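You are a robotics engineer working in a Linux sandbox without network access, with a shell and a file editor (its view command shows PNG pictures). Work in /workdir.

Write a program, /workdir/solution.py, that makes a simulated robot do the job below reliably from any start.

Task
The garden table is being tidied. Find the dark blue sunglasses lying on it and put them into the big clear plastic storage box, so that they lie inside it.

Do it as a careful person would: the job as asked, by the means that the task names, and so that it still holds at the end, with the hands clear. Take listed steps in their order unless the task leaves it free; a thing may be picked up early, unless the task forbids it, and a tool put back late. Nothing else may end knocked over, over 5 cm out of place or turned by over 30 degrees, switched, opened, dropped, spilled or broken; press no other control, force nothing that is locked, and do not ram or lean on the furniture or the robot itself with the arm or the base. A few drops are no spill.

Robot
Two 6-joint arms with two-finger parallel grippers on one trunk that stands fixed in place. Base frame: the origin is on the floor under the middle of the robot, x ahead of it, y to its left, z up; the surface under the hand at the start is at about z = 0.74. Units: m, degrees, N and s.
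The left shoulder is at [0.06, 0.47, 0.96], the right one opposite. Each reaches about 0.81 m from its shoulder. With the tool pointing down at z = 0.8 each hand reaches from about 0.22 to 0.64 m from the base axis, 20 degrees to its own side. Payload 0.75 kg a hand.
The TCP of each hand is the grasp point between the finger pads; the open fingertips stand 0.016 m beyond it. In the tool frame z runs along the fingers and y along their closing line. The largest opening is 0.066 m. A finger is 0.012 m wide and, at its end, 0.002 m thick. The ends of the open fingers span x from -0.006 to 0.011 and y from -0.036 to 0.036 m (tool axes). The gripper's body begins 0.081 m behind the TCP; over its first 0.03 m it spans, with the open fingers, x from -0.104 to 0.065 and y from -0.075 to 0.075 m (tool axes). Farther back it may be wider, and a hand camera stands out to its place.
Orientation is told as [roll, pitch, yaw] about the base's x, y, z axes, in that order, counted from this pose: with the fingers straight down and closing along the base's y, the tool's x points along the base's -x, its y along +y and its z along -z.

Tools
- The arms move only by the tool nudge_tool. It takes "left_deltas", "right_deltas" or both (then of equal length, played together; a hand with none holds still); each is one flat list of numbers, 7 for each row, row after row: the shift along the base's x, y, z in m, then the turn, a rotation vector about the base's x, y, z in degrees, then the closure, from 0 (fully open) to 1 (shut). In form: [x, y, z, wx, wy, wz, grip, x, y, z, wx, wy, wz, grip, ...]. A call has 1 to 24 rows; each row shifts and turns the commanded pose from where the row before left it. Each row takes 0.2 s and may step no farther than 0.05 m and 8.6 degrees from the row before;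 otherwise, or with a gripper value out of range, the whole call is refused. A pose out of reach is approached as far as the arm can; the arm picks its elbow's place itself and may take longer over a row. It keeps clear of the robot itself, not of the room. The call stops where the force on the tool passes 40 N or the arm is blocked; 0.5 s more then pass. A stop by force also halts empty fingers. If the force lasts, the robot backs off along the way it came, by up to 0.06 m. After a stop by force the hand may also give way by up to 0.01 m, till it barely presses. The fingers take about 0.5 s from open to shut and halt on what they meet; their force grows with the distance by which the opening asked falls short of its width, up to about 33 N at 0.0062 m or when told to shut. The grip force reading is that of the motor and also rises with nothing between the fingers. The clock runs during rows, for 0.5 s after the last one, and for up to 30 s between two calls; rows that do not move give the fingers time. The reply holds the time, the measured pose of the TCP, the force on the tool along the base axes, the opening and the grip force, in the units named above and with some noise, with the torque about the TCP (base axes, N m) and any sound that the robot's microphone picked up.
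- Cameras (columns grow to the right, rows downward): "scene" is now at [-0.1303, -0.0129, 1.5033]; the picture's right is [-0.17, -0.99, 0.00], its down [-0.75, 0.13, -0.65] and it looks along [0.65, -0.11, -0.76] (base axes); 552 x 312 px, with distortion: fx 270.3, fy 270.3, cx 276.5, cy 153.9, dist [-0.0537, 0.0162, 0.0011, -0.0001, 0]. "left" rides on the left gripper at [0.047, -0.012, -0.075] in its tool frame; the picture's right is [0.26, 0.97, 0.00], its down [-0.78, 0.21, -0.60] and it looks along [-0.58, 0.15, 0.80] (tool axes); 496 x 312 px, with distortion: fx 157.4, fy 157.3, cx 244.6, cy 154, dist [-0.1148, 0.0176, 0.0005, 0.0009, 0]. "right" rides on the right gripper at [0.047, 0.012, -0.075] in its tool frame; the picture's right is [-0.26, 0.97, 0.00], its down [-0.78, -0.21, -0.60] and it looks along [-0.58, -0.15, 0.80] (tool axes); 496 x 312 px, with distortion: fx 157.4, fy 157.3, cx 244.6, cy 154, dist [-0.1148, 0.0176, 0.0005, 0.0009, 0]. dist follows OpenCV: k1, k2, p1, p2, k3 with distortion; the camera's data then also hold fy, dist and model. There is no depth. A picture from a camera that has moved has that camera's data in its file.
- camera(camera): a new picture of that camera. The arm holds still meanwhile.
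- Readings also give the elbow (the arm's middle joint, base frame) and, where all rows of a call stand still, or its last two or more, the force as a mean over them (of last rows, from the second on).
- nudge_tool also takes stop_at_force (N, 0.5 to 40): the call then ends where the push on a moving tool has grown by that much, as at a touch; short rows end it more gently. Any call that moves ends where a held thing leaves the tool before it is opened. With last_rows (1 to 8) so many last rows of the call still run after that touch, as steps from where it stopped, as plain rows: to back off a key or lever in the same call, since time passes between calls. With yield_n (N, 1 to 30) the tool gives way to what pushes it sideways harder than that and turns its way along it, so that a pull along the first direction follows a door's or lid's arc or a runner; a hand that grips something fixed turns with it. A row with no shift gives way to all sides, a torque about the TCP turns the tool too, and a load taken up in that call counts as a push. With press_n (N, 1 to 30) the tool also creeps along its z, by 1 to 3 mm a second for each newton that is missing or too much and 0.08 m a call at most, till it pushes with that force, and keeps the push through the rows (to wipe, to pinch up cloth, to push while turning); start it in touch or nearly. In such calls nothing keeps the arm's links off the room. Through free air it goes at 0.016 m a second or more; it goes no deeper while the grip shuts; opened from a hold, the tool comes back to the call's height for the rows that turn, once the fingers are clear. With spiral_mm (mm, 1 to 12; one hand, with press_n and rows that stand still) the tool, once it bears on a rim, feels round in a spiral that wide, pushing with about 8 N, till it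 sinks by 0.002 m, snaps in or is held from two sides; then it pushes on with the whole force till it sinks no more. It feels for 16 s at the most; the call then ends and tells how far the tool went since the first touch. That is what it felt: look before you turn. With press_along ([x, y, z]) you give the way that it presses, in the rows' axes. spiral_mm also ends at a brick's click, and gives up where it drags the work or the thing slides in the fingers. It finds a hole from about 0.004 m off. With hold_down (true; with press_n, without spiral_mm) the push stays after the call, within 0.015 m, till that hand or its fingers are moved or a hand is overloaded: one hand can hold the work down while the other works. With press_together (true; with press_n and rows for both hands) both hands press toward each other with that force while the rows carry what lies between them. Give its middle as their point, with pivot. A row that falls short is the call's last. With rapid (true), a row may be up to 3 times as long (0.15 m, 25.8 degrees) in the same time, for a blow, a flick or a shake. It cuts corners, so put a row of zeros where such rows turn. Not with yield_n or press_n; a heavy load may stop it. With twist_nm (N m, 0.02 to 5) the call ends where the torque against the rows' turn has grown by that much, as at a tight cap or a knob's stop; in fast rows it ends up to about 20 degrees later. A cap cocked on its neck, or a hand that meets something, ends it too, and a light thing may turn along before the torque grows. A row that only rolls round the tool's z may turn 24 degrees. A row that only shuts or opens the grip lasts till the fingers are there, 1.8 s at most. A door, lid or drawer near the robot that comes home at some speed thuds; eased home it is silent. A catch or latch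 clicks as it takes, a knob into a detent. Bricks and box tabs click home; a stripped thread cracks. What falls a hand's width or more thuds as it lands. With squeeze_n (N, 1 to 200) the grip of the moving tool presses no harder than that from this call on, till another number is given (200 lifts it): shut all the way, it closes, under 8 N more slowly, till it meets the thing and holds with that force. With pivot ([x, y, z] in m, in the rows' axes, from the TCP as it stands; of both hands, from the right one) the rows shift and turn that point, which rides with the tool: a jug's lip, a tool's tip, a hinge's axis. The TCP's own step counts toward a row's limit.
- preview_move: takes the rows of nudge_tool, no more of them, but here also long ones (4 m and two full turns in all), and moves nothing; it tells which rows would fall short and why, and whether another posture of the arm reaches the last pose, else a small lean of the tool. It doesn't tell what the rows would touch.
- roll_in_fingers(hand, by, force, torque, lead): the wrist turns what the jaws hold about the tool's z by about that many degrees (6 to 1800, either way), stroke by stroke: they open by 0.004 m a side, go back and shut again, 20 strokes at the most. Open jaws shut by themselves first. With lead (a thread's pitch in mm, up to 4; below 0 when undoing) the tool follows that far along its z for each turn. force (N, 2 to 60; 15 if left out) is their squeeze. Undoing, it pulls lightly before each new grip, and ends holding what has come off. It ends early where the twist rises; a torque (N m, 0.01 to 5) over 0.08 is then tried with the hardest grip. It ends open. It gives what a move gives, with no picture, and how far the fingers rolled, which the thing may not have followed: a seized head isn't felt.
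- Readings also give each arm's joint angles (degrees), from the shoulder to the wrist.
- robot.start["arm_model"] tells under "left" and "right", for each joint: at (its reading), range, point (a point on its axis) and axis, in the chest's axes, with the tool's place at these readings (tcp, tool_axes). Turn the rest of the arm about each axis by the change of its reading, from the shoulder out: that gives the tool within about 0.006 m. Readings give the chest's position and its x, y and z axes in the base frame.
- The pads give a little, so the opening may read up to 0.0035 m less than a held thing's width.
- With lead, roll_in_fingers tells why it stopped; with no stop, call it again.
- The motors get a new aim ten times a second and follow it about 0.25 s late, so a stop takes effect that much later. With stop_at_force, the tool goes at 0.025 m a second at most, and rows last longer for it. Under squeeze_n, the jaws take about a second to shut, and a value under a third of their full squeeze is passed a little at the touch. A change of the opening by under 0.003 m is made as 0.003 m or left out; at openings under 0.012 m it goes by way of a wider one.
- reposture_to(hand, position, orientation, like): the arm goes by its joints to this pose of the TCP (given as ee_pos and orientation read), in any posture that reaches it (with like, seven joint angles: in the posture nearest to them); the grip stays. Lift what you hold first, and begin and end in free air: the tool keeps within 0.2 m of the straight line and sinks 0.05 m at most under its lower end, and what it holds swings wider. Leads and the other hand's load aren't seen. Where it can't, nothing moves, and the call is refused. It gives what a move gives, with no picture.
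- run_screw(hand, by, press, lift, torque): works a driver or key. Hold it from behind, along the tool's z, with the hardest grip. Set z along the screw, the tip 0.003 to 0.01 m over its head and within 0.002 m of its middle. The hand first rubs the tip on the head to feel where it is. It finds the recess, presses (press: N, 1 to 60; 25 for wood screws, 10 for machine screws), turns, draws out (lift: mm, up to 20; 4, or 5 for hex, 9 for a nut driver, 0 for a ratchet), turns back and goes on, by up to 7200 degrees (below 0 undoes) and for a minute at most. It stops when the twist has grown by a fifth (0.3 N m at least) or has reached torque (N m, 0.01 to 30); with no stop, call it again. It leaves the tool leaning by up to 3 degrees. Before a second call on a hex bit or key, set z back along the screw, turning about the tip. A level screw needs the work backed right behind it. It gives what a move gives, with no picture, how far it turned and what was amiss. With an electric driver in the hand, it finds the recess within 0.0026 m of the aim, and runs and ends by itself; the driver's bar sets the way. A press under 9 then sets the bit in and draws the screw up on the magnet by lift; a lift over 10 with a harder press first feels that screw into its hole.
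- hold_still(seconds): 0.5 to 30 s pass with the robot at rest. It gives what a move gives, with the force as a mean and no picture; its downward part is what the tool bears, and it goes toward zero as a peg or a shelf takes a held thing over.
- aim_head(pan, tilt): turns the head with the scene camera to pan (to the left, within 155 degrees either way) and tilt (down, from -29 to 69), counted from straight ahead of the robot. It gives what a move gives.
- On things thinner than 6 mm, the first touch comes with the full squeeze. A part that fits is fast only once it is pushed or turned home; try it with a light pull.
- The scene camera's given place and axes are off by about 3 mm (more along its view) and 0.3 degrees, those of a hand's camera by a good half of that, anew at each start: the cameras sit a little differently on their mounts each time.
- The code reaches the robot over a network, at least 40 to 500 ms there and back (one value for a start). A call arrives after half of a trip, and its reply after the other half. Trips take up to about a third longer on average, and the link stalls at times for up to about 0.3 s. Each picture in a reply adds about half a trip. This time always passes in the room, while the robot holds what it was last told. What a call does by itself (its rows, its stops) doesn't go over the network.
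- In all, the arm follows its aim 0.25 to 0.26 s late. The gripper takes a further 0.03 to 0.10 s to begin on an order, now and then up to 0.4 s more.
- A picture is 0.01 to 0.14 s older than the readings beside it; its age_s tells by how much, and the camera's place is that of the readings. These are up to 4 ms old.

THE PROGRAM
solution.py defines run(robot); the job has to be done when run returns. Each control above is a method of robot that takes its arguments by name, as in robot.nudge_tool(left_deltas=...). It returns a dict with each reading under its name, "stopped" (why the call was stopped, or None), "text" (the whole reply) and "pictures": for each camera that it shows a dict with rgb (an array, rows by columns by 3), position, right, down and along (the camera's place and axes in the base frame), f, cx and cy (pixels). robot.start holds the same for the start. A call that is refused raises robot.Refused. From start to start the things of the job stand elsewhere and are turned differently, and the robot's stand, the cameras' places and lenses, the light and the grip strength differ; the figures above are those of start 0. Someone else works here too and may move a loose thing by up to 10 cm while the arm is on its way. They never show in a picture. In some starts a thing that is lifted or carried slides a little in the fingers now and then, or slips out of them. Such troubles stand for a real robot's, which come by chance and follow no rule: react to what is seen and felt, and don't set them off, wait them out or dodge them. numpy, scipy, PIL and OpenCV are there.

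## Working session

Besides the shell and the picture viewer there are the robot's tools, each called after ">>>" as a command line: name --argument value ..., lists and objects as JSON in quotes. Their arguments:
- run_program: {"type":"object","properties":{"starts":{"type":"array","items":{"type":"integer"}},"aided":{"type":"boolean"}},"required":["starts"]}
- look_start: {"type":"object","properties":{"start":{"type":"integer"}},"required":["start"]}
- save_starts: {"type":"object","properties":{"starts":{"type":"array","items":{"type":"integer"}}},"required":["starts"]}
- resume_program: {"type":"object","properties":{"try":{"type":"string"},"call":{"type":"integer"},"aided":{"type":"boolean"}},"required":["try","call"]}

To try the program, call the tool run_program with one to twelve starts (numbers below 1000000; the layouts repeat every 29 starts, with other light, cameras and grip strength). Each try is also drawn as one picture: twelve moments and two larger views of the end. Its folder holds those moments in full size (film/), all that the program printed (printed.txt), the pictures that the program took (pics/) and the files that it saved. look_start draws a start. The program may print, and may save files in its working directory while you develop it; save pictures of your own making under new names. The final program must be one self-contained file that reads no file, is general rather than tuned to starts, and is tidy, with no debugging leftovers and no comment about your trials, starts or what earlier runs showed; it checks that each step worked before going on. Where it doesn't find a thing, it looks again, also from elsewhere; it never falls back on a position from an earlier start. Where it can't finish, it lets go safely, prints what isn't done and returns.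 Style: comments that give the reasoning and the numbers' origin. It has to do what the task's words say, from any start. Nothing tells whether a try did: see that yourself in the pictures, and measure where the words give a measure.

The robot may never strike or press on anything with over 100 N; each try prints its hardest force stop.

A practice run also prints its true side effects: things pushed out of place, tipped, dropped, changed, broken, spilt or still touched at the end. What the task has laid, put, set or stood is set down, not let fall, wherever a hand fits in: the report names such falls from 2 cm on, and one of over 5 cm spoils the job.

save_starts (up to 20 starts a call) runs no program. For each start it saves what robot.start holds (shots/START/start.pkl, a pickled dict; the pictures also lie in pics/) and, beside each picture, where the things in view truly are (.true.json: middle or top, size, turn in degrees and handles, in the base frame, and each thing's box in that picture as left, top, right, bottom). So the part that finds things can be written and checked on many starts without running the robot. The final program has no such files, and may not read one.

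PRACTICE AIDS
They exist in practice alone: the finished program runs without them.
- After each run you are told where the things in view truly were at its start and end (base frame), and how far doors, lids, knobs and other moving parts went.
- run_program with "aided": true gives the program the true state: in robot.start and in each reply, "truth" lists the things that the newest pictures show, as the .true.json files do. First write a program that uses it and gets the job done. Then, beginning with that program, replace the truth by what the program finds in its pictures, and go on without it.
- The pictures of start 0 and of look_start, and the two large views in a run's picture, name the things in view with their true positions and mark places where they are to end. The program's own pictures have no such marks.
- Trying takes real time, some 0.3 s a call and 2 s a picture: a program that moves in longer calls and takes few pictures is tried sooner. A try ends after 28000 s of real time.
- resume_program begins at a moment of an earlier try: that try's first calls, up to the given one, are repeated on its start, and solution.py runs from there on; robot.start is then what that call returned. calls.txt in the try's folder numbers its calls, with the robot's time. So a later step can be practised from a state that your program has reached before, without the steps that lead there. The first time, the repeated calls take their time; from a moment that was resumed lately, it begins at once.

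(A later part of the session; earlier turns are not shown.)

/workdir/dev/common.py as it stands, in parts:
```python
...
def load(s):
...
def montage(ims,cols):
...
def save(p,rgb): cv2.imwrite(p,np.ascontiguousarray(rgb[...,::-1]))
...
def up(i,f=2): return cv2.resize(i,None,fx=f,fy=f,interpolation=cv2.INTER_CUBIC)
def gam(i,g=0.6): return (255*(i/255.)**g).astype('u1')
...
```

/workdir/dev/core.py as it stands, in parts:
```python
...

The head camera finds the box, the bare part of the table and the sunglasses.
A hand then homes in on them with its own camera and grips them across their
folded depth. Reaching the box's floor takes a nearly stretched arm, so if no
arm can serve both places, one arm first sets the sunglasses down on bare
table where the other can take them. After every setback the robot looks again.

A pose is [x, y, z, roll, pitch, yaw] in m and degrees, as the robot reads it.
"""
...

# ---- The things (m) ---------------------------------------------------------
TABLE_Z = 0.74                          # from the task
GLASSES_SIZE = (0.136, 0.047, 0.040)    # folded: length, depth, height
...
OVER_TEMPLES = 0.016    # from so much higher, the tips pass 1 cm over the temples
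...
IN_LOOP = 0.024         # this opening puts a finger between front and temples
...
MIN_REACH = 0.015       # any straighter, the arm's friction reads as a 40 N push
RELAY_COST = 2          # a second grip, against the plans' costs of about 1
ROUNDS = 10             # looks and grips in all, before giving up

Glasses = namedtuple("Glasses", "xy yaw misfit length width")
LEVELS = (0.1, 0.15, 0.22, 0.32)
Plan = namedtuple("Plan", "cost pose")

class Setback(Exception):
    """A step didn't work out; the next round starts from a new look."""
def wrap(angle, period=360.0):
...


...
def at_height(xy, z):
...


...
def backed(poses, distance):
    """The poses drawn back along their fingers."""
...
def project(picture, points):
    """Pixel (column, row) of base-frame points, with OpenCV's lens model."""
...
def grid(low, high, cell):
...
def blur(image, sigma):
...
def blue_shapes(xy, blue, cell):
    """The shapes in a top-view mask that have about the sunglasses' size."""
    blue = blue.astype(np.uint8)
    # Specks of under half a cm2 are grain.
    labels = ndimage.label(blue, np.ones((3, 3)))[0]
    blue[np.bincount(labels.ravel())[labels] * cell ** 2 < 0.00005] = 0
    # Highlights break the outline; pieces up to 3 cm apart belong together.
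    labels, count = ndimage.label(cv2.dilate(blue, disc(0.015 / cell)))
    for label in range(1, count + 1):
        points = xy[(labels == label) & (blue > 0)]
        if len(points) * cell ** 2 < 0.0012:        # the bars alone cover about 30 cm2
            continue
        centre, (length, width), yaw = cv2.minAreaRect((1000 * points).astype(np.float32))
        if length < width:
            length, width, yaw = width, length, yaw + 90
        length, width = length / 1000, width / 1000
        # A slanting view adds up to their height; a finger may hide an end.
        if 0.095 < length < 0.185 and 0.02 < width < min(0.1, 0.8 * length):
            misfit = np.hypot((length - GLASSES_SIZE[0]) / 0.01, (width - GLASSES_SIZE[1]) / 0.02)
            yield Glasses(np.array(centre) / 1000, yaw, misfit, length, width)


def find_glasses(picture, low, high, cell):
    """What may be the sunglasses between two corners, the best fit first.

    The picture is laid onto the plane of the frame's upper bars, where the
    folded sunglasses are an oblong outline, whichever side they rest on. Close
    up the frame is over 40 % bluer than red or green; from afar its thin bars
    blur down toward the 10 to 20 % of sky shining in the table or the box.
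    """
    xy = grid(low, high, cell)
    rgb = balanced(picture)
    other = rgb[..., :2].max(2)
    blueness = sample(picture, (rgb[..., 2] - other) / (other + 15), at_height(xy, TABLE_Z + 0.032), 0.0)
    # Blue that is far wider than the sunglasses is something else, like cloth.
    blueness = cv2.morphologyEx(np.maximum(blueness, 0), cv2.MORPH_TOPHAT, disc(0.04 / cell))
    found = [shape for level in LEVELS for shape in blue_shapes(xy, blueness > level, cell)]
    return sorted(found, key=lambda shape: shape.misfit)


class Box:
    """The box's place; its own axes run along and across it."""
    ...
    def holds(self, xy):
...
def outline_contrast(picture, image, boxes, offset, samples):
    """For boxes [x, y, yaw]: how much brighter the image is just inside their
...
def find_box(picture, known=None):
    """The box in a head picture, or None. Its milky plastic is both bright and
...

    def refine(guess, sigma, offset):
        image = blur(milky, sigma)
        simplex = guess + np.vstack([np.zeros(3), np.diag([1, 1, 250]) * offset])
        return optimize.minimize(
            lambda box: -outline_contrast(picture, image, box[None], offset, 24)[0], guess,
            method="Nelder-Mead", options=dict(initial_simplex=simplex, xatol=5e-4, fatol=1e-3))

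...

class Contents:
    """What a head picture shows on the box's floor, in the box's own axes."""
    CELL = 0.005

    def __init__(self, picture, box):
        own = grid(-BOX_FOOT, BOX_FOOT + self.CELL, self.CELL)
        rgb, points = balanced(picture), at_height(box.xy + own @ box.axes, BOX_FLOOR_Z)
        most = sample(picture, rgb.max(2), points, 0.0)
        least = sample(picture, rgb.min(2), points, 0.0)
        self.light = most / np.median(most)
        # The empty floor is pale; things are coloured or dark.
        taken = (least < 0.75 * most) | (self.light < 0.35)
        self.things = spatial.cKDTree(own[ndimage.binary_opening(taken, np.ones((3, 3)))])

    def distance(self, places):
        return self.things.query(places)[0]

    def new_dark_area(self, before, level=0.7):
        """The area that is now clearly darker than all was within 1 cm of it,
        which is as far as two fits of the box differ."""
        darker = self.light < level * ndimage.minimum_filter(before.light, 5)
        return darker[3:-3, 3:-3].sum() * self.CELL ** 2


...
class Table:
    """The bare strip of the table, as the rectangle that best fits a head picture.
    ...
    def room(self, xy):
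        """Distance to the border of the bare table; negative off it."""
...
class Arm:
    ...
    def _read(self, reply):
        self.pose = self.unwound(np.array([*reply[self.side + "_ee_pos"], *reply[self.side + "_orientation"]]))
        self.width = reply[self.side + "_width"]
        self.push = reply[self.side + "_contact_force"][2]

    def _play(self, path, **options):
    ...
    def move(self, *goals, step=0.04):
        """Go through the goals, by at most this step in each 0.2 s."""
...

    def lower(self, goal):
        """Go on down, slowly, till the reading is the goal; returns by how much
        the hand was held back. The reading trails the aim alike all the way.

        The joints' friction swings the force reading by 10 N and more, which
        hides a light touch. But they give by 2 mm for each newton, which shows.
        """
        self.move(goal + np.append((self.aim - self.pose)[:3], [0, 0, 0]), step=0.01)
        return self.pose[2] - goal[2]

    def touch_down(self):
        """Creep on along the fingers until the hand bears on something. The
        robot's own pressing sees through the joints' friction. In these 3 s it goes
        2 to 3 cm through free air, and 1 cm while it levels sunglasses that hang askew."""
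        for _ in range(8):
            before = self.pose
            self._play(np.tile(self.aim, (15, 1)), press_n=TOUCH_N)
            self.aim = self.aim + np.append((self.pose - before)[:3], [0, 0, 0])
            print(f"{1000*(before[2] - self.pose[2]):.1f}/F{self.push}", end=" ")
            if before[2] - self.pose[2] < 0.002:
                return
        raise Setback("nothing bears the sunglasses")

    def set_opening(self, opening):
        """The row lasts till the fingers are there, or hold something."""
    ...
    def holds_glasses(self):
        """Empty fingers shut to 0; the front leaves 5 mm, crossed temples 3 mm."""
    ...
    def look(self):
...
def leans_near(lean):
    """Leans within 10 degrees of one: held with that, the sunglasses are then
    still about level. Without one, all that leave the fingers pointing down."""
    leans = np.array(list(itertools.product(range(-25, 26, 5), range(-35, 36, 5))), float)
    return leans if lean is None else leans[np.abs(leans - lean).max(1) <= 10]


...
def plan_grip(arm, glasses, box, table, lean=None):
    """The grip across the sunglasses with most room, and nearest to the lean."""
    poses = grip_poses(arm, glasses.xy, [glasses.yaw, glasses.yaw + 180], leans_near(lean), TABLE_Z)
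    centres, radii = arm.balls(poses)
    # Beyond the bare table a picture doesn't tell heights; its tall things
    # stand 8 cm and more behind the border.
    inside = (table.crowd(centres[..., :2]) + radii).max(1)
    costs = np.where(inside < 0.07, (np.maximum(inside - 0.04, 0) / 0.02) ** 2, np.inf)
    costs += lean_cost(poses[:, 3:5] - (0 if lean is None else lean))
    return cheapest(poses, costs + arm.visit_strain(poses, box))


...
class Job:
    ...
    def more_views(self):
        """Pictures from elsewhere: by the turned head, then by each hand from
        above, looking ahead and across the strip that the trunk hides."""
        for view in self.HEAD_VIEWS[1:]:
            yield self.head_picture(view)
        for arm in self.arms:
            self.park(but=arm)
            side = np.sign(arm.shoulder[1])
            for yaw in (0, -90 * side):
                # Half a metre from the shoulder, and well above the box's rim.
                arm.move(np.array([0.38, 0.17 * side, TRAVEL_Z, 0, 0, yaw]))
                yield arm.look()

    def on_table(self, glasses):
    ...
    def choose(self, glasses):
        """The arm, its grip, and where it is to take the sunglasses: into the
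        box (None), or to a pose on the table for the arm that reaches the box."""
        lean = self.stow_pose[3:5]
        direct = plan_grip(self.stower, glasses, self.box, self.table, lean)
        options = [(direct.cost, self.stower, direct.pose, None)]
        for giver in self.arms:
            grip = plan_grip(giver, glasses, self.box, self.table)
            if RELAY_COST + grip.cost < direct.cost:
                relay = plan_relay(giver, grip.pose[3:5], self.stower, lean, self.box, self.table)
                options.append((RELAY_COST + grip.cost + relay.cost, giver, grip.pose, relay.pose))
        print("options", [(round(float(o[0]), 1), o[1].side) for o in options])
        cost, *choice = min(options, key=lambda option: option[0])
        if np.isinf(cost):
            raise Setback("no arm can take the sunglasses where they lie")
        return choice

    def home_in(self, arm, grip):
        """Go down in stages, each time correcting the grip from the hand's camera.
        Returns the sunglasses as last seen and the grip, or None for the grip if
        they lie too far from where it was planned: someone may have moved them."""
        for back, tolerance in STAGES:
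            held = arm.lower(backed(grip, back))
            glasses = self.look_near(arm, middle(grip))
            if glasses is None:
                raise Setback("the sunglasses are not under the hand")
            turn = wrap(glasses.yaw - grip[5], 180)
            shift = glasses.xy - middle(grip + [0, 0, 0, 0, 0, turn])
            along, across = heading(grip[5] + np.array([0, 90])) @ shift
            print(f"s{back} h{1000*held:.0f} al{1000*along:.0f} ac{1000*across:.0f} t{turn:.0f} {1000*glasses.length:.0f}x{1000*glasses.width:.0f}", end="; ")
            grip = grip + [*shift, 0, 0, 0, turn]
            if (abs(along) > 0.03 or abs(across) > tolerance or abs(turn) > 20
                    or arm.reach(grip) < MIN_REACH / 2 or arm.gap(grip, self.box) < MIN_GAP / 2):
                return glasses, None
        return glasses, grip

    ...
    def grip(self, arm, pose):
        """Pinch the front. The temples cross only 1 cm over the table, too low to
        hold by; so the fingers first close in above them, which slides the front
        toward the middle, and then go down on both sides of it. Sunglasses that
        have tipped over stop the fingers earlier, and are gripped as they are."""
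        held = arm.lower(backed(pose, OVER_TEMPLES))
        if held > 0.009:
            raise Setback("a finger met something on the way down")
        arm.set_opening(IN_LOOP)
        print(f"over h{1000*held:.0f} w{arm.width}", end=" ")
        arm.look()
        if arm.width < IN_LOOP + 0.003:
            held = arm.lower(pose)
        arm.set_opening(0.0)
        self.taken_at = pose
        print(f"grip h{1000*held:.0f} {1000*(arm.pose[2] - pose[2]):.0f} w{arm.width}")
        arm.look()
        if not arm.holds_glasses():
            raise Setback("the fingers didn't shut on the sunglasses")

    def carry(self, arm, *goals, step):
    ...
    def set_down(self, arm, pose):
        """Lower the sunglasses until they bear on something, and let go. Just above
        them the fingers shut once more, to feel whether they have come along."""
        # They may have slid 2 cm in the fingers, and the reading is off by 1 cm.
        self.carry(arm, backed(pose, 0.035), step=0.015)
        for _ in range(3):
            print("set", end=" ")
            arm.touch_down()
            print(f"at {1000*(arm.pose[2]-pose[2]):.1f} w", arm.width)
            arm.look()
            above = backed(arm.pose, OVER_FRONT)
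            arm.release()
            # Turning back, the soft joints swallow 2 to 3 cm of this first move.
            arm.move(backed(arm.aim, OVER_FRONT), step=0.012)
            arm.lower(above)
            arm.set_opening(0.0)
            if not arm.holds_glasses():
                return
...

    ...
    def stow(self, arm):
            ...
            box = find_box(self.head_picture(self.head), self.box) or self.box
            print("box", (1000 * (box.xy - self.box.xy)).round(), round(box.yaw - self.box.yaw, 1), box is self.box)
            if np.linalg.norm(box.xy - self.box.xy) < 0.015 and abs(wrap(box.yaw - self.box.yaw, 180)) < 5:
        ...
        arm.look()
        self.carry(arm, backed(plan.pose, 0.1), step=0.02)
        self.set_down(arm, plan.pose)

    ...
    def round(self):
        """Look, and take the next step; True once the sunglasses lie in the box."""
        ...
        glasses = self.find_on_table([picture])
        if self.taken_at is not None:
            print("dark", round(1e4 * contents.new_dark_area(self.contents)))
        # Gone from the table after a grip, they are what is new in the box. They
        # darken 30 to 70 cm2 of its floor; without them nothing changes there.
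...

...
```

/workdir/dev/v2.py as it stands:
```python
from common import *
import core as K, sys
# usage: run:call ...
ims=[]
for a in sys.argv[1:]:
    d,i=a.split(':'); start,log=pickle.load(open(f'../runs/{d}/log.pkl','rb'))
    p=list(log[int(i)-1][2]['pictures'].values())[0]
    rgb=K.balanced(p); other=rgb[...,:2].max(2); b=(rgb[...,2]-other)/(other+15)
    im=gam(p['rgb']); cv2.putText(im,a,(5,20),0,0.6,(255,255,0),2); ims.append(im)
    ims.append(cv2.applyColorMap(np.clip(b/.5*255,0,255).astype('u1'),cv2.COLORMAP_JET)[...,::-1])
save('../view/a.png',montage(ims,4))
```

```bash
cd /workdir/dev && python v2.py 024_start92:9 025_start101:9 025_start93:16 025_start99:20 024_start89:9 ; for d in 024_start92 025_start101 025_start93 025_start99 024_start89; do echo == $d; cat ../runs/$d/printed.txt | cut -c1-200; done
```

```text
== 024_start92
options [(inf, 'left'), (3.0, 'right')]
s0.11 h1 al3 ac-9 t-3 135x48; Setback: the sunglasses are not under the hand
options [(inf, 'left'), (3.2, 'right')]
s0.11 h-4 al0 ac-1 t4 134x49; s0.06 h-0 al0 ac-2 t0 137x47; s0.03 h-4 al-1 ac-1 t0 136x45; over h-0 w0.024 grip h3 3 w0.0053
set 28.1/F4.8 8.6/F8.8 0.0/F7.3 at 2.7 w 0.0053
dark 0 0 0
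options [(0.1, 'left')]
s0.11 h2 al-8 ac2 t1 138x45; s0.06 h0 al-1 ac2 t-1 136x45; s0.03 h1 al2 ac-0 t3 139x43; over h-2 w0.024 grip h-0 -0 w0.0055
box [-0. -1.] -0.5 False
set 28.5/F9.2 0.0/F8.4 at 5.2 w 0.0055
dark 63 82 102
The sunglasses lie in the box.
== 025_start101
FAULT low
options [(inf, 'left'), (4.0, 'right')]
s0.11 h-1 al-12 ac0 t-5 136x46; Setback: the sunglasses are not under the hand
options [(inf, 'left'), (4.4, 'right')]
s0.11 h-2 al-6 ac-0 t-4 137x48; s0.06 h0 al-0 ac-1 t-2 136x44; s0.03 h-0 al-1 ac0 t2 136x46; over h-2 w0.023 grip h2 1 w0.0054
Setback: FAKE slip
dark 0
options [(inf, 'left'), (4.4, 'right')]
s0.11 h-0 al-16 ac2 t-9 135x46; s0.06 h1 al-1 ac-0 t0 135x45; s0.03 h2 al-0 ac-0 t1 135x45; over h-1 w0.023 grip h0 -1 w0.0054
set 5.4/F8.3 6.9/F5.8 13.1/F5.2 15.3/F8.7 0.0/F9.3 at 4.1 w 0.0054
dark 0
options [(0.0, 'left')]
s0.11 h-4 al-4 ac2 t5 141x51; s0.06 h1 al-1 ac4 t-1 137x50; s0.03 h-1 al4 ac2 t2 144x49; over h-1 w0.023 grip h-0 -0 w0.0054
box [-2. -1.] -0.3 False
set 36.2/F5.6 -0.1/F8.9 at 0.0 w 0.0054
dark 64
The sunglasses lie in the box.
== 025_start93
FAULT blind
options [(inf, 'left'), (2.5, 'right')]
s0.11 h-2 al29 ac-14 t-13 136x45; Setback: the sunglasses are not under the hand
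options [(inf, 'left'), (2.5, 'right')]
s0.11 h1 al-9 ac-3 t0 135x46; s0.06 h-0 al0 ac-0 t0 137x45; s0.03 h-0 al0 ac-1 t-1 136x44; over h-1 w0.0255 grip h1 1 w0.0054
set 33.4/F5.0 7.1/F7.7 0.0/F8.1 at 0.6 w 0.0054
dark 0
options [(0.1, 'left')]
s0.11 h-6 al-12 ac16 t1 137x47; s0.06 h5 al6 ac2 t1 138x46; s0.03 h-4 al3 ac1 t2 135x45; over h1 w0.0264 grip h-0 -0 w0.0054
box [1. 2.] -0.3 False
set 30.6/F8.6 0.0/F7.5 at 1.3 w 0.0054
dark 41
The sunglasses lie in the box.
== 025_start99
FAULT blind
options [(inf, 'left'), (4.4, 'right')]
s0.11 h-1 al13 ac-21 t81 135x42; options [(inf, 'left'), (4.4, 'right')]
s0.11 h1 al2 ac11 t-2 138x47; s0.06 h1 al-107 ac-133 t81 99x24; options [(inf, 'left'), (4.4, 'right')]
Setback: the sunglasses are not under the hand
options [(inf, 'left'), (4.0, 'right')]
s0.11 h-0 al-9 ac-7 t8 140x51; s0.06 h-0 al-3 ac-4 t0 137x49; s0.03 h-0 al1 ac-2 t0 140x47; over h-2 w0.0242 grip h3 1 w0.0053
set 28.2/F5.8 6.7/F9.2 0.0/F9.0 at 1.7 w 0.0053
dark 0
options [(0.0, 'left')]
s0.11 h-1 al14 ac2 t-3 139x50; s0.06 h-4 al-0 ac2 t2 141x46; s0.03 h-2 al-4 ac0 t3 133x46; over h4 w0.0242 grip h2 1 w0.0053
box [-2. -1.] -0.0 False
set 37.0/F6.1 -0.1/F7.6 at -0.5 w 0.0053
dark 62
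The sunglasses lie in the box.
== 024_start89
options [(inf, 'left'), (2.6, 'right')]
s0.11 h-1 al-2 ac-3 t-6 136x47; s0.06 h0 al-30 ac-27 t-2 150x51; options [(inf, 'left'), (2.6, 'right')]
s0.11 h-2 al-39 ac-2 t-1 136x47; options [(inf, 'left'), (2.6, 'right')]
s0.11 h0 al0 ac-2 t1 136x48; s0.06 h-0 al-0 ac-3 t0 136x47; s0.03 h1 al-1 ac-0 t0 136x45; over h0 w0.0258 grip h2 -1 w0.0054
set 15.6/F5.9 11.3/F6.1 5.6/F9.0 0.0/F7.9 at 7.2 w 0.0054
dark 0 0 0
options [(0.5, 'left')]
s0.11 h0 al2 ac3 t-1 138x40; s0.06 h-3 al0 ac1 t0 138x38; s0.03 h0 al0 ac-1 t0 138x36; over h-1 w0.0245 grip h2 1 w0.0054
box [-1. -1.] -0.1 False
set 33.1/F7.0 -0.2/F8.8 at 0.7 w 0.0054
dark 66 76 90
The sunglasses lie in the box.
```

View /workdir/view/a.png

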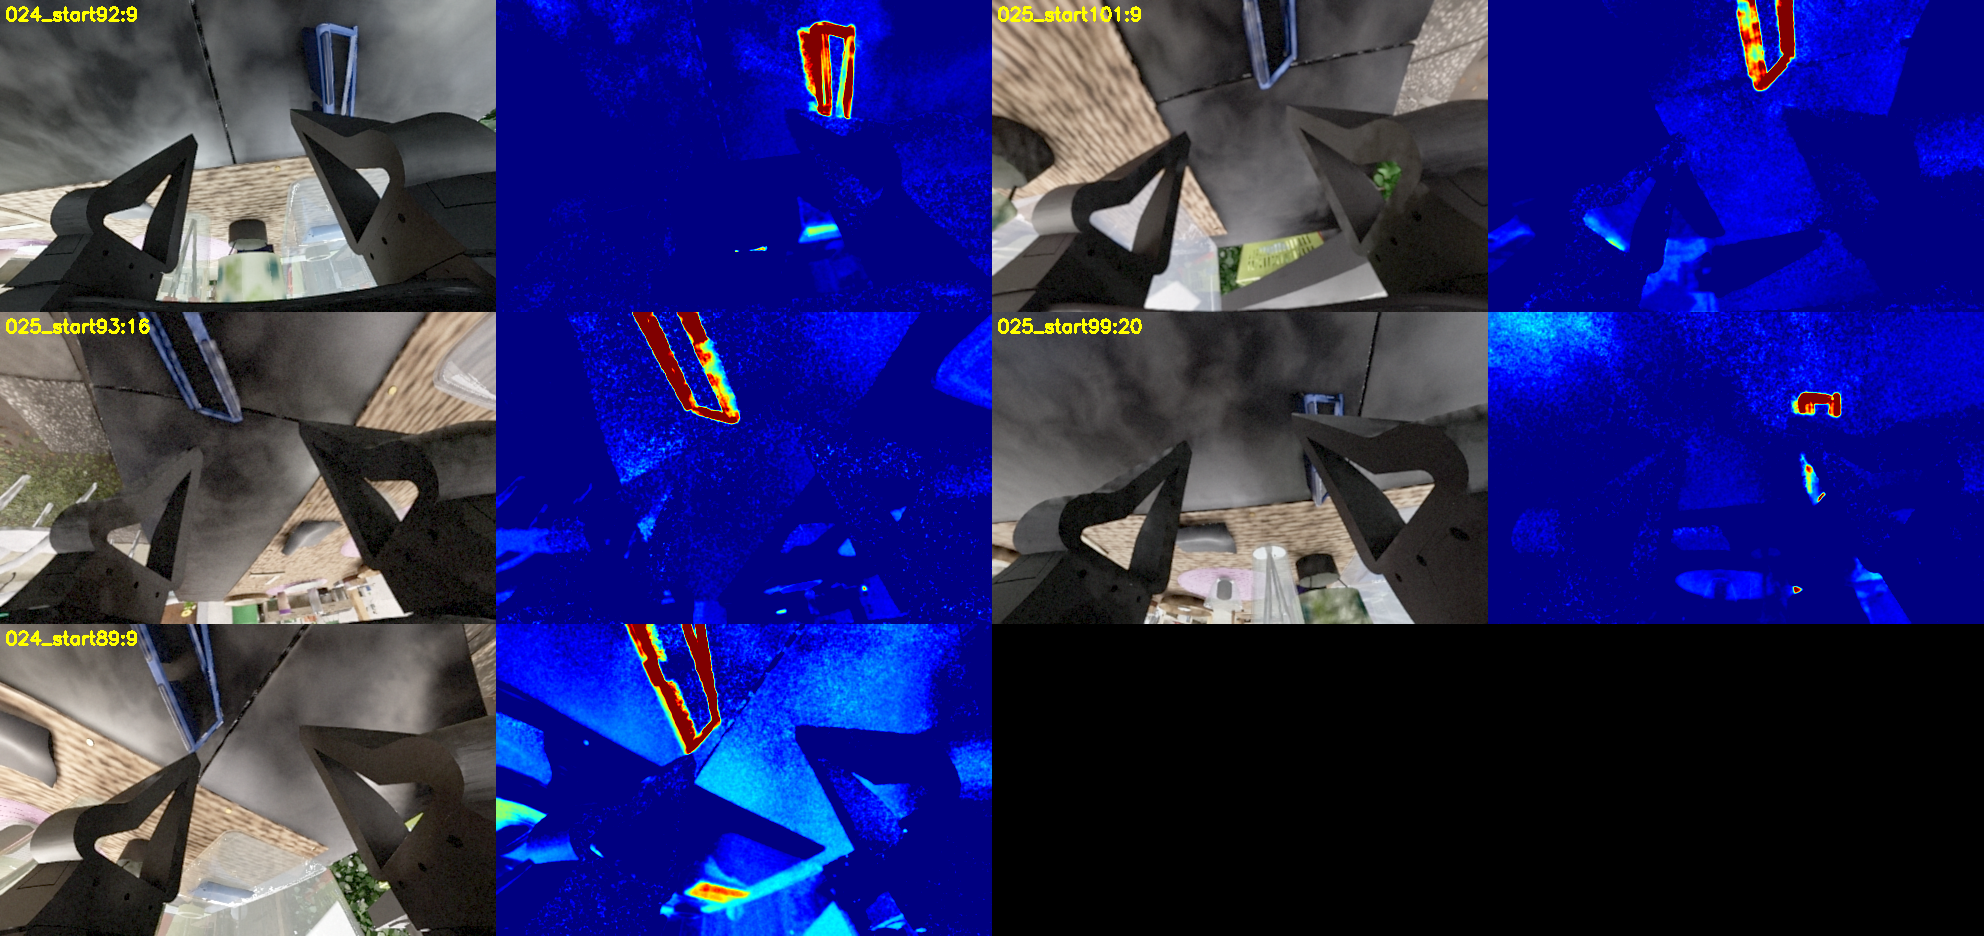

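```bash
cd /workdir/dev && sed -i 's/if len(points) \* cell \*\* 2 < 0.0012:        # the bars alone cover about 30 cm2/if len(points) * cell ** 2 < 0.0007:        # the bars cover 30 cm2; in glare, a third shows/' core.py && grep -n "0.0007" core.py && cat > t13.py <<'EOF'
from common import *
import core as K, sys, glob
from multiprocessing import Pool
def one(d):
    out=[]
    try: start,log=pickle.load(open(d+'/log.pkl','rb'))
    except Exception: return out
    box=None; last=None; table=None
    for i,(n,kw,r) in enumerate(log,1):
        if n=='nudge_tool': last=r
        if n!='camera' or kw['camera']!='scene' or last is None: continue
        p=r['pictures']['scene']
        T={t['name']:t for t in r.get('truth',[])}
        tb=[t for k,t in T.items() if 'box' in k and 'storage' in k or k=='box']
        parked=abs(last['left_ee_pos'][1]-0.47)<0.03 and abs(last['right_ee_pos'][1]+0.47)<0.03
        b=K.find_box(p,box)
        if parked:
            box=b; table=K.Table(p,box)
            fs=[g for g in K.find_glasses(p,(0.12,-0.8),(0.9,0.5),0.003) if table.room(g.xy)>-0.12 and not box.holds(g.xy)]
            g=T.get('sunglasses')
            c=np.array(g['centre'][:2]) if g else None
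            out.append(('T',d[8:],i,None if c is None else box.holds(c),[(None if c is None else round(float(np.linalg.norm(f.xy-c)),3),round(f.misfit,1)) for f in fs]))
        elif box is not None:
            out.append(('B',d[8:],i,None if b is None else (1000*(b.xy-box.xy)).round().tolist(), None if b is None else round(b.yaw-box.yaw,1)))
    return out
if __name__=='__main__':
    ds=sorted(d for d in glob.glob('../runs/0*') if int(d.split('/')[-1][:3])>=15)
    with Pool(2) as P: res=sum(P.map(one,ds),[])
    T=[r for r in res if r[0]=='T']; B=[r for r in res if r[0]=='B']
    print(len(T),'table pictures',sum(bool(r[3]) for r in T),'with glasses in box')
    for r in T:
        if (r[3] and r[4]) or (not r[3] and (not r[4] or r[4][0][0] is None or r[4][0][0]>0.03)): print(r)
    print(len(B),'box checks')
    for r in B:
        if r[3] is None or np.hypot(*r[3])>5 or abs(r[4])>1.5: print(r)
EOF
time python t13.py; python rep.py 025_start94 2>/dev/null | grep -n "cam scene"
```

```text
163:        if len(points) * cell ** 2 < 0.0007:        # the bars cover 30 cm2; in glare, a third shows
140 table pictures 40 with glasses in box
43 box checks
('B', '017_start63', 48, [-4.0, -4.0], np.float64(-0.8))
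('B', '021_start70', 53, [-5.0, -2.0], np.float64(0.8))
('B', '021_start73', 61, [18.0, 15.0], np.float64(-0.3))
('B', '021_start73', 63, [18.0, 15.0], np.float64(-0.6))
('B', '024_start75', 54, [-5.0, -4.0], np.float64(0.4))
('B', '025_start94', 72, [18.0, 15.0], np.float64(0.0))
3:4    cam scene ([0.566, -0.287, 0.76], -22.0, 1, [0.739, 0.78])
24:25    cam scene ([0.561, -0.301, 0.763], -18.0, 90, [0.74, 0.787])
54:55    cam scene ([0.318, -0.059, 0.763], 112.0, 90, [0.74, 0.787])
71:72    cam scene ([0.508, 0.15, 1.042], 130.0, 45, [1.007, 1.077])
73:74    cam scene ([0.515, 0.166, 1.03], 145.0, 45, [0.996, 1.064])
75:76    cam scene ([0.508, 0.152, 1.036], 131.0, 45, [1.002, 1.071])
92:93    cam scene ([0.544, 0.1, 0.773], 143.0, 90, [0.75, 0.797])
real	0m52.314s
user	1m26.595s
sys	0m9.097s
```

```bash
cd /workdir/dev && cat > t14.py <<'EOF'
from common import *
import core as K, sys, glob
from scipy import optimize
def milk(picture):
    red, _, blue = np.moveaxis(picture["rgb"].astype(np.float32), 2, 0)
    milky = np.maximum(blue / np.median((blue + 10) / (red + 10)) - 0.75 * red, 0)
    return np.minimum(milky / max(np.percentile(milky, 98), 1.0), 1.0)
def draw(im,p,b,col,f=2):
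    for half,z in((K.BOX_RIM,K.BOX_RIM_Z),(K.BOX_FOOT,K.BOX_FLOOR_Z)):
        c=b.xy+(np.array([[1,1],[1,-1],[-1,-1],[-1,1]])*half)@b.axes
        uv=project(p,K.at_height(c,z))*f
        cv2.polylines(im,[uv.round().astype('i4')],True,col,1)
ims=[]
for d,i0,i in (('021_start73',None,61),('025_start94',55,72),('025_start94',55,74)):
    start,log=pickle.load(open(f'../runs/{d}/log.pkl','rb'))
    if i0 is None: i0=4
    p0=log[i0-1][2]['pictures']['scene']; p=log[i-1][2]['pictures']['scene']
    b0=K.find_box(p0); b=K.find_box(p,b0)
    m=milk(p)
    for s,o in((1.5,.012),(.8,.005)):
        print(d,i,o,[K.outline_contrast(p,K.blur(m,s),np.array([[*x.xy,x.yaw]]),o,24).round(2) for x in(b0,b)])
    im=up(gam(p['rgb'])); draw(im,p,b0,(0,255,0)); draw(im,p,b,(255,0,0)); ims.append(im[:420,150:800])
    im=up(np.dstack([(m*255).astype('u1')]*3)); ims.append(im[:420,150:800])
save('../view/a.png',montage(ims,2))
EOF
python t14.py
```

```text
021_start73 61 0.012 [array([0.56], dtype=float32), array([0.61], dtype=float32)]
021_start73 61 0.005 [array([0.29], dtype=float32), array([0.54], dtype=float32)]
025_start94 72 0.012 [array([0.61], dtype=float32), array([0.55], dtype=float32)]
025_start94 72 0.005 [array([0.5], dtype=float32), array([0.41], dtype=float32)]
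025_start94 74 0.012 [array([0.72], dtype=float32), array([0.71], dtype=float32)]
025_start94 74 0.005 [array([0.53], dtype=float32), array([0.53], dtype=float32)]
```

View /workdir/view/a.png

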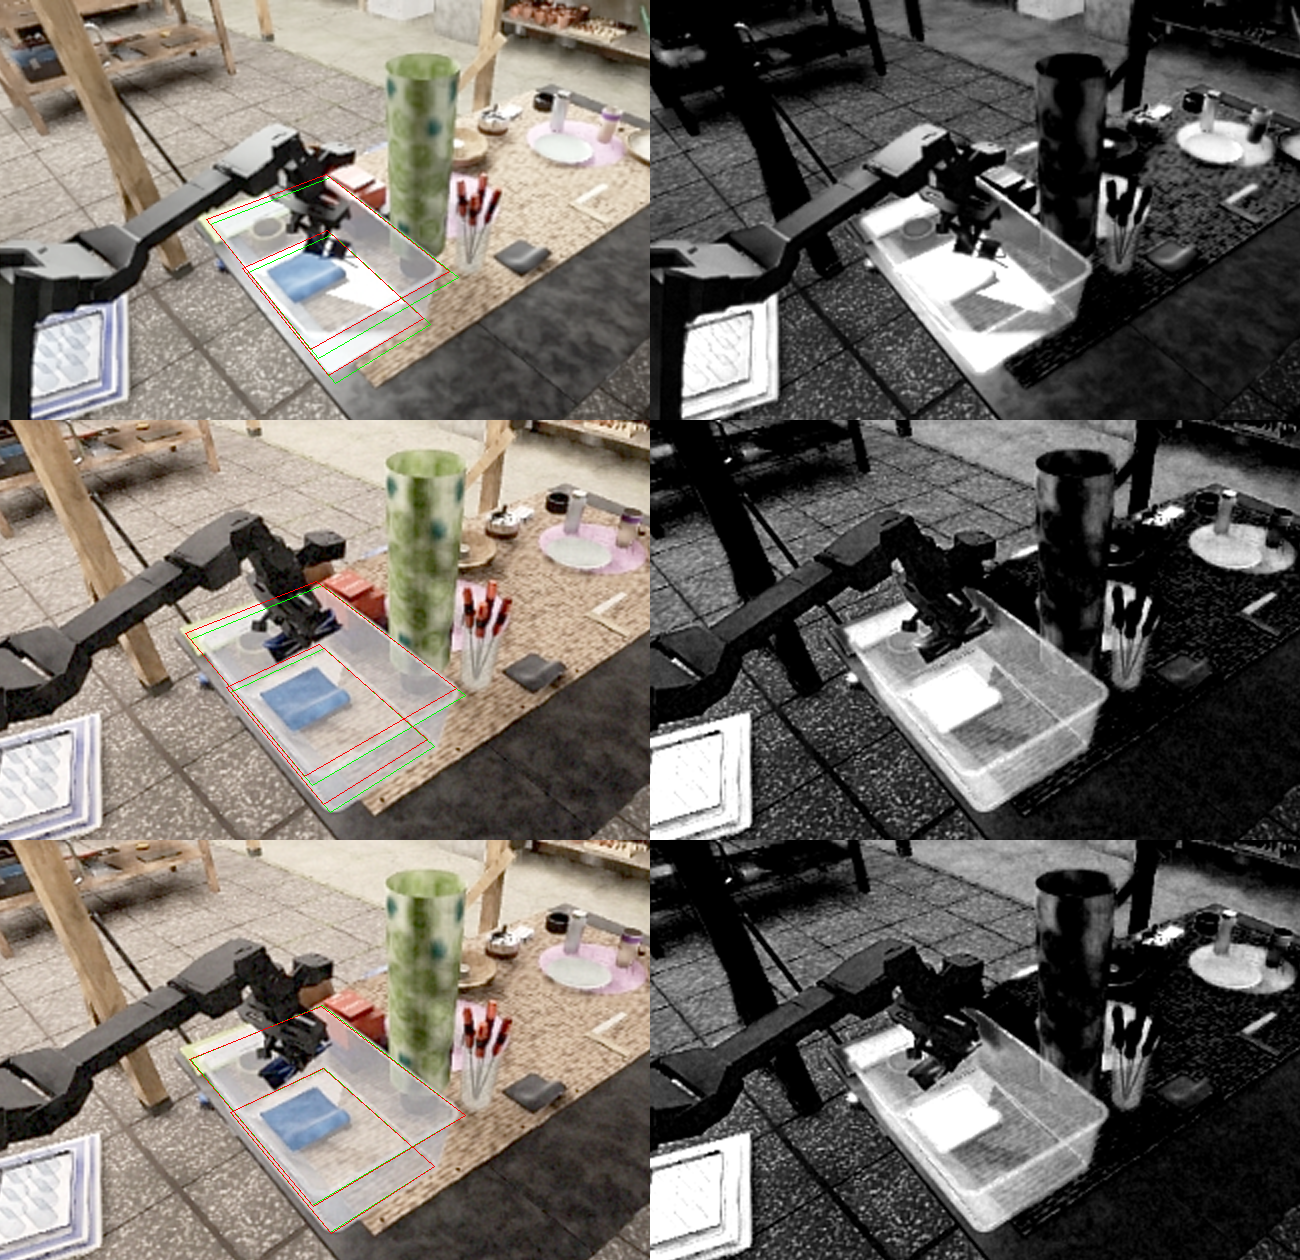

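```bash
cd /workdir/dev && python - <<'EOF'
s=open('core.py').read()
old=s[s.index("    def refine(guess, sigma, offset):"):s.index("class Contents:")]
new='''    def refine(guesses, sigma, offset):
        image = blur(milky, sigma)
        simplex = np.vstack([np.zeros(3), np.diag([1, 1, 250]) * offset])
        fits = [optimize.minimize(lambda box: -outline_contrast(picture, image, box[None], offset, 24)[0],
                                  guess, method="Nelder-Mead",
                                  options=dict(initial_simplex=guess + simplex, xatol=5e-4, fatol=1e-3))
                for guess in guesses + ([np.append(known.xy, known.yaw)] if known else [])]
        return min(fits, key=lambda fit: fit.fun)

    places = grid((0.3, -0.6), (1.0, 0.7), 0.025).reshape(-1, 2)    # all in reach
    boxes = np.concatenate([at_height(places, yaw) for yaw in np.arange(0, 180, 7.5)])
    scores = outline_contrast(picture, blur(milky, 2.0), boxes, 0.02, 7)
    coarse = refine(list(boxes[np.argsort(scores)[-3:]]), 1.5, 0.012)
    # The whole outline scores about 0.8; with one side of the four amiss, 0.45.
    if -coarse.fun < 0.5:
        return None
    x, y, yaw = refine([coarse.x], 0.8, 0.005).x
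    return Box(x, y, known.yaw + wrap(yaw - known.yaw, 180) if known else yaw)     # its ends look alike


'''
s=s.replace(old,new)
open('core.py','w').write(s)
EOF
time python t13.py
```

```text
140 table pictures 40 with glasses in box
43 box checks
('B', '017_start63', 48, [-4.0, -4.0], np.float64(-0.8))
('B', '021_start70', 53, [-5.0, -2.0], np.float64(0.8))
('B', '021_start73', 61, [18.0, 15.0], np.float64(-0.3))
('B', '021_start73', 63, [18.0, 14.0], np.float64(-0.5))
('B', '024_start75', 54, [-5.0, -4.0], np.float64(0.4))
real	1m8.211s
user	1m38.929s
sys	0m8.742s
```

```bash
cd /workdir && python - <<'EOF'
import glob,re,numpy as np,collections
D=collections.defaultdict(list)
for f in glob.glob('runs/0*/printed.txt'):
    if int(f[5:8])<15: continue
    for k,h in re.findall(r'(s0\.\d+|over|grip) h(-?\d+)',open(f).read()): D[k].append(int(h))
for k,v in D.items(): print(k,len(v),np.sort(v)[:3],np.sort(v)[-6:])
EOF
sed -n 1,66p dev/core.py >/dev/null; which pyflakes pycodestyle flake8; python -m pyflakes --version
```

```text
s0.11 108 [-8 -7 -6] [1 1 1 2 2 8]
s0.06 101 [-6 -6 -6] [2 4 4 5 6 6]
s0.03 87 [-7 -6 -5] [1 1 1 2 3 3]
over 87 [-4 -3 -2] [2 2 3 3 4 4]
grip 87 [-2 -1 -1] [4 4 4 5 5 5]which: no pyflakes in (/usr/local/sbin:/usr/local/bin:/usr/sbin:/usr/bin:/sbin:/bin)
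which: no pycodestyle in (/usr/local/sbin:/usr/local/bin:/usr/sbin:/usr/bin:/sbin:/bin)
which: no flake8 in (/usr/local/sbin:/usr/local/bin:/usr/sbin:/usr/bin:/sbin:/bin)
python3.13: No module named pyflakes
```

```bash
cd /workdir/dev && cp core.py core_debug.py && python - <<'EOF'
s=open('core.py').read()
def rep(a,b,n=1):
    global s
    assert s.count(a)==n,(s.count(a),a)
    s=s.replace(a,b)

rep('''The head camera finds the box, the bare part of the table and the sunglasses.
A hand then homes in on them with its own camera and grips them across their
folded depth. Reaching the box's floor takes a nearly stretched arm, so if no
arm can serve both places, one arm first sets the sunglasses down on bare
table where the other can take them. After every setback the robot looks again.
''','''The head camera finds the box, the bare part of the table and the sunglasses.
A hand then homes in on them with its own camera, pinches their front and sets
them down on a free part of the box's floor. Reaching that floor takes a nearly
stretched arm, so if no arm can serve both places, one arm first sets the
sunglasses down on bare table where the other can take them. After every
setback the robot looks again, and a last look confirms that the job is done.
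''')
rep('''# ---- The things (m) ---------------------------------------------------------
''','''# ---- The things' measured sizes (m); their places come from the pictures ----
''')
rep('''RELAY_COST = 2 ''','''RELAY_COST = 2 ''')
rep('''Glasses = namedtuple("Glasses", "xy yaw misfit length width")
LEVELS = (0.1, 0.15, 0.22, 0.32)
''','''Glasses = namedtuple("Glasses", "xy yaw misfit")
''')
rep("yaw, misfit, length, width)","yaw, misfit)")
rep('''    blur down toward the 10 to 20 % of sky shining in the table or the box.
''','''    blur down toward the 10 to 20 % of sky shining in the table or the box.
    So several levels between these are tried, and the shape decides.
''')
rep('''    found = [shape for level in LEVELS for shape in blue_shapes(xy, blueness > level, cell)]
''','''    found = [shape for level in (0.1, 0.15, 0.22, 0.32) for shape in blue_shapes(xy, blueness > level, cell)]
''')
rep('''    def new_dark_area(self, before, level=0.7):
        """The area that is now clearly darker than all was within 1 cm of it,
        which is as far as two fits of the box differ."""
        darker = self.light < level * ndimage''','''    def new_dark_area(self, before):
        """The area that is now 30 % darker than all was within 1 cm of it,
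        which is as far as two fits of the box differ."""
        darker = self.light < 0.7 * ndimage''')
rep('''        self.push = reply[self.side + "_contact_force"][2]
''','')
rep('''    def lower(self, goal):
        """Go on down, slowly, till the reading is the goal; returns by how much
        the hand was held back. The reading trails the aim alike all the way.

        The joints' friction swings the force reading by 10 N and more, which
        hides a light touch. But they give by 2 mm for each newton, which shows.
        """
        self.move(goal + np.append((self.aim - self.pose)[:3], [0, 0, 0]), step=0.01)
        return self.pose[2] - goal[2]
''','''    def ease_to(self, goal):
        """Go on slowly till the reading is the goal. As long as the hand keeps
        its direction, the reading trails the aim alike all the way."""
        self.move(goal + np.append((self.aim - self.pose)[:3], [0, 0, 0]), step=0.01)

    def descend(self, goal):
        """Ease down through what should be free air. The joints' friction swings
        the force reading by 10 N and more, which hides a light touch. But they
        give by 2 mm for each newton, so a hand that is held back shows."""
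        self.ease_to(goal)
        if self.pose[2] - goal[2] > 0.009:
            raise Setback("the hand met something on the way down")
''')
rep('''            print(f"{1000*(before[2] - self.pose[2]):.1f}/F{self.push}", end=" ")
''','')
rep('''    """Leans within 10 degrees of one: held with that, the sunglasses are then
    still about level. Without one, all that leave the fingers pointing down."""''',
'''    """The leans [roll, pitch] in which the fingers still point mostly down. Given
    the lean of a grip, only those within 10 degrees: they keep its load about level."""''')
rep('''"""The grip across the sunglasses with most room, and nearest to the lean."""''','''"""The grip on the sunglasses with most room, and nearest to the lean."""''')
rep('''        print("options", [(round(float(o[0]), 1), o[1].side) for o in options])
''','')
rep("            held = arm.lower(backed(grip, back))\n","            arm.descend(backed(grip, back))\n")
i=s.index('            print(f"s{back}'); s=s[:i]+s[s.index('\n',i)+1:]
old=s[s.index("        held = arm.lower(backed(pose, OVER_TEMPLES))"):s.index("        if not arm.holds_glasses():\n            raise Setback(\"the fingers didn't")]
rep(old,'''        arm.descend(backed(pose, OVER_TEMPLES))
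        arm.set_opening(IN_LOOP)
        if arm.width < IN_LOOP + 0.003:         # the opening is set to within 3 mm
            arm.ease_to(pose)
        arm.set_opening(0.0)
        self.taken_at = pose
''')
rep('''            print("set", end=" ")
''','')
rep('''            print(f"at {1000*(arm.pose[2]-pose[2]):.1f} w", arm.width)
            arm.look()
''','')
rep("            arm.lower(above)\n","            arm.ease_to(above)\n")
i=s.index('            print("box"'); s=s[:i]+s[s.index('\n',i)+1:]
rep('''        arm.look()
        self.carry(arm, backed(plan.pose, 0.1)''','''        self.carry(arm, backed(plan.pose, 0.1)''')
rep('''        if self.taken_at is not None:
            print("dark", round(1e4 * contents.new_dark_area(self.contents)))
''','')
open('core.py','w').write(s)
EOF
grep -n "print\|\.look()\|lower(" core.py; awk '{ if (length($0)>118) print FILENAME": "FNR": "length($0) }' core.py; wc -l core.py; sed -n '/^# The job/,$p' core.py
```

```text
527:def footprint(poses):
575:    costs += (np.maximum(0.035 - contents.distance(box.own(footprint(poses))).min(1), 0) / 0.012) ** 2
586:    corners = footprint(takes)
666:                yield arm.look()
682:        found = filter(self.on_table, find_glasses(arm.look(), xy - 0.25, xy + 0.25, 0.0015))
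846:            print("Setback:", trouble)
853:        print("The sunglasses lie in the box." if done else "Not done: the sunglasses were not seen to lie in the box.")
core.py: 853: 120
857 core.py
# The job
# =============================================================================
class Job:
    # Pan and tilt. The first view holds all the table that is in reach.
    HEAD_VIEWS = ((0, 47), (-20, 52), (20, 47))

    def __init__(self, robot):
        self.robot = robot
        self.arms = [Arm(robot, "left"), Arm(robot, "right")]
        self.head = None
        self.box = self.table = self.contents = None
        self.stower = self.stow_pose = None     # the arm that reaches the box, and where
        self.taken_at = None                    # the planned pose of the latest grip

    # ---- looking
    def head_picture(self, view):
        if view != self.head:
            self.robot.aim_head(pan=view[0], tilt=view[1])
            self.head = view
        return self.robot.camera(camera="scene")["pictures"]["scene"]

    def park(self, but=None):
        for arm in self.arms:
            if arm is not but:
                arm.park()

    def survey(self):
        """Clear the view and map box and table; returns the picture of them."""
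        self.park()
        for view in self.HEAD_VIEWS:
            picture = self.head_picture(view)
            box = find_box(picture, self.box)
            if box:
                self.box, self.table = box, Table(picture, box)
                return picture
        raise Setback("the box is not in view")

    def more_views(self):
        """Pictures from elsewhere: by the turned head, then by each hand from
        above, looking ahead and across the strip that the trunk hides."""
        for view in self.HEAD_VIEWS[1:]:
            yield self.head_picture(view)
        for arm in self.arms:
            self.park(but=arm)
            side = np.sign(arm.shoulder[1])
            for yaw in (0, -90 * side):
                # Half a metre from the shoulder, and well above the box's rim.
                arm.move(np.array([0.38, 0.17 * side, TRAVEL_Z, 0, 0, yaw]))
                yield arm.look()

    def on_table(self, glasses):
        """On or by the bare table, and not something seen through the box."""
        return self.table.room(glasses.xy) > -0.12 and not self.box.holds(glasses.xy)

    def find_on_table(self, pictures):
        """The sunglasses in the first picture that shows them on the table, or None."""
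        for picture in pictures:
            for glasses in find_glasses(picture, (0.12, -0.8), (0.9, 0.5), 0.003):
                if self.on_table(glasses):
                    return glasses
        return None

    def look_near(self, arm, xy):
        """The likeliest sunglasses in the hand's camera around a place, or None."""
        found = filter(self.on_table, find_glasses(arm.look(), xy - 0.25, xy + 0.25, 0.0015))
        return min(found, key=lambda shape: shape.misfit + np.linalg.norm(shape.xy - xy) / 0.05, default=None)

    # ---- handling
    def choose_stower(self):
        plan, self.stower = min(((plan_stow(arm, self.box, self.contents), arm) for arm in self.arms),
                                key=lambda option: option[0].cost)
        if np.isinf(plan.cost):
            raise Setback("no arm reaches the floor of the box")
        self.stow_pose = plan.pose

    def choose(self, glasses):
        """The arm, its grip, and where it is to take the sunglasses: into the
        box (None), or to a pose on the table for the arm that reaches the box."""
        lean = self.stow_pose[3:5]
        direct = plan_grip(self.stower, glasses, self.box, self.table, lean)
        options = [(direct.cost, self.stower, direct.pose, None)]
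        for giver in self.arms:
            grip = plan_grip(giver, glasses, self.box, self.table)
            if RELAY_COST + grip.cost < direct.cost:
                relay = plan_relay(giver, grip.pose[3:5], self.stower, lean, self.box, self.table)
                options.append((RELAY_COST + grip.cost + relay.cost, giver, grip.pose, relay.pose))
        cost, *choice = min(options, key=lambda option: option[0])
        if np.isinf(cost):
            raise Setback("no arm can take the sunglasses where they lie")
        return choice

    def home_in(self, arm, grip):
        """Go down in stages, each time correcting the grip from the hand's camera.
        Returns the sunglasses as last seen and the grip, or None for the grip if
        they lie too far from where it was planned: someone may have moved them."""
        for back, tolerance in STAGES:
            arm.descend(backed(grip, back))
            glasses = self.look_near(arm, middle(grip))
            if glasses is None:
                raise Setback("the sunglasses are not under the hand")
            turn = wrap(glasses.yaw - grip[5], 180)
            shift = glasses.xy - middle(grip + [0, 0, 0, 0, 0, turn])
            along, across = heading(grip[5] + np.array([0, 90])) @ shift
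            grip = grip + [*shift, 0, 0, 0, turn]
            if (abs(along) > 0.03 or abs(across) > tolerance or abs(turn) > 20
                    or arm.reach(grip) < MIN_REACH / 2 or arm.gap(grip, self.box) < MIN_GAP / 2):
                return glasses, None
        return glasses, grip

    def pick(self, glasses):
        """Grip the sunglasses; returns the arm and the relay pose or None."""
        for _ in range(3):
            arm, grip, relay = self.choose(glasses)
            self.park(but=arm)
            arm.rise()
            arm.move(aloft(grip), backed(grip, STAGES[0][0] + 0.03))
            glasses, grip = self.home_in(arm, grip)
            if grip is not None:
                break
        else:
            raise Setback("the sunglasses keep changing place")
        self.grip(arm, grip)
        return arm, relay

    def grip(self, arm, pose):
        """Pinch the front. The temples cross only 1 cm over the table, too low to
        hold by; so the fingers first close in above them, which slides the front
        toward the middle, and then go down on both sides of it. Sunglasses that
        have tipped over stop the fingers earlier, and are gripped as they are."""
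        arm.descend(backed(pose, OVER_TEMPLES))
        arm.set_opening(IN_LOOP)
        if arm.width < IN_LOOP + 0.003:         # the opening is set to within 3 mm
            arm.ease_to(pose)
        arm.set_opening(0.0)
        self.taken_at = pose
        if not arm.holds_glasses():
            raise Setback("the fingers didn't shut on the sunglasses")

    def carry(self, arm, *goals, step):
        arm.move(*goals, step=step)
        if not arm.holds_glasses():
            raise Setback("the sunglasses slipped out of the fingers")

    def set_down(self, arm, pose):
        """Lower the sunglasses until they bear on something, and let go. Just above
        them the fingers shut once more, to feel whether they have come along."""
        # They may have slid 2 cm in the fingers, and the reading is off by 1 cm.
        self.carry(arm, backed(pose, 0.035), step=0.015)
        for _ in range(3):
            arm.touch_down()
            above = backed(arm.pose, OVER_FRONT)
            arm.release()
            # Turning back, the soft joints swallow 2 to 3 cm of this first move.
            arm.move(backed(arm.aim, OVER_FRONT), step=0.012)
            arm.ease_to(above)
            arm.set_opening(0.0)
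            if not arm.holds_glasses():
                return
        raise Setback("the sunglasses cling to the fingers")

    def relay(self, arm, pose):
        """Take the sunglasses to the pose, low over the table if there is a way."""
        up = np.array([0, 0, LOW_CARRY, 0, 0, 0])
        via = plan_carry(arm, arm.aim + up, pose + up, self.box, self.table)
        self.carry(arm, arm.aim + up, step=0.015)
        if np.isfinite(via.cost):
            self.carry(arm, via.pose, pose + up, step=0.025)
        else:
            self.lift_over(arm, pose)
        self.set_down(arm, pose)

    def lift_over(self, arm, pose):
        arm.rise()
        self.carry(arm, aloft(pose), step=0.03)

    def stow(self, arm):
        """Set the held sunglasses down in the box."""
        for _ in range(3):
            plan = plan_stow(arm, self.box, self.contents, self.taken_at[3:5])
            if np.isinf(plan.cost):
                raise Setback("held like this, the sunglasses don't go into the box")
            self.lift_over(arm, plan.pose)
            # Someone may have moved the box meanwhile. Two fits differ by 6 mm.
            box = find_box(self.head_picture(self.head), self.box) or self.box
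            if np.linalg.norm(box.xy - self.box.xy) < 0.015 and abs(wrap(box.yaw - self.box.yaw, 180)) < 5:
                break
            self.box = box
        else:
            raise Setback("the box keeps changing place")
        self.carry(arm, backed(plan.pose, 0.1), step=0.02)
        self.set_down(arm, plan.pose)

    def empty_hands(self):
        """What a hand still holds goes back to where it lay."""
        for arm in self.arms:
            if arm.closure == 1:
                arm.set_opening(0.0)        # after a slip the fingers need time to shut
            if arm.holds_glasses():
                self.lift_over(arm, self.taken_at)
                self.set_down(arm, self.taken_at)

    def round(self):
        """Look, and take the next step; True once the sunglasses lie in the box."""
        self.empty_hands()
        picture = self.survey()
        contents = Contents(picture, self.box)
        glasses = self.find_on_table([picture])
        # Gone from the table after a grip, they are what is new in the box. They
        # darken 30 to 70 cm2 of its floor; without them nothing changes there.
        if not glasses and self.taken_at is not None and contents.new_dark_area(self.contents) > 0.001:
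            return True
        glasses = glasses or self.find_on_table(self.more_views())
        if glasses is None:
            raise Setback("the sunglasses are not in view")
        self.contents = contents
        self.choose_stower()
        arm, relay = self.pick(glasses)
        if relay is None:
            self.stow(arm)
        else:
            self.relay(arm, relay)
        return False

    def attempt(self, step):
        """Run a step; None after a setback."""
        try:
            return step()
        except (Setback, self.robot.Refused) as trouble:
            print("Setback:", trouble)
            return None

    def run(self):
        done = any(self.attempt(self.round) for _ in range(ROUNDS))
        self.attempt(self.empty_hands)
        self.attempt(self.park)
        print("The sunglasses lie in the box." if done else "Not done: the sunglasses were not seen to lie in the box.")


def run(robot):
    Job(robot).run()
```

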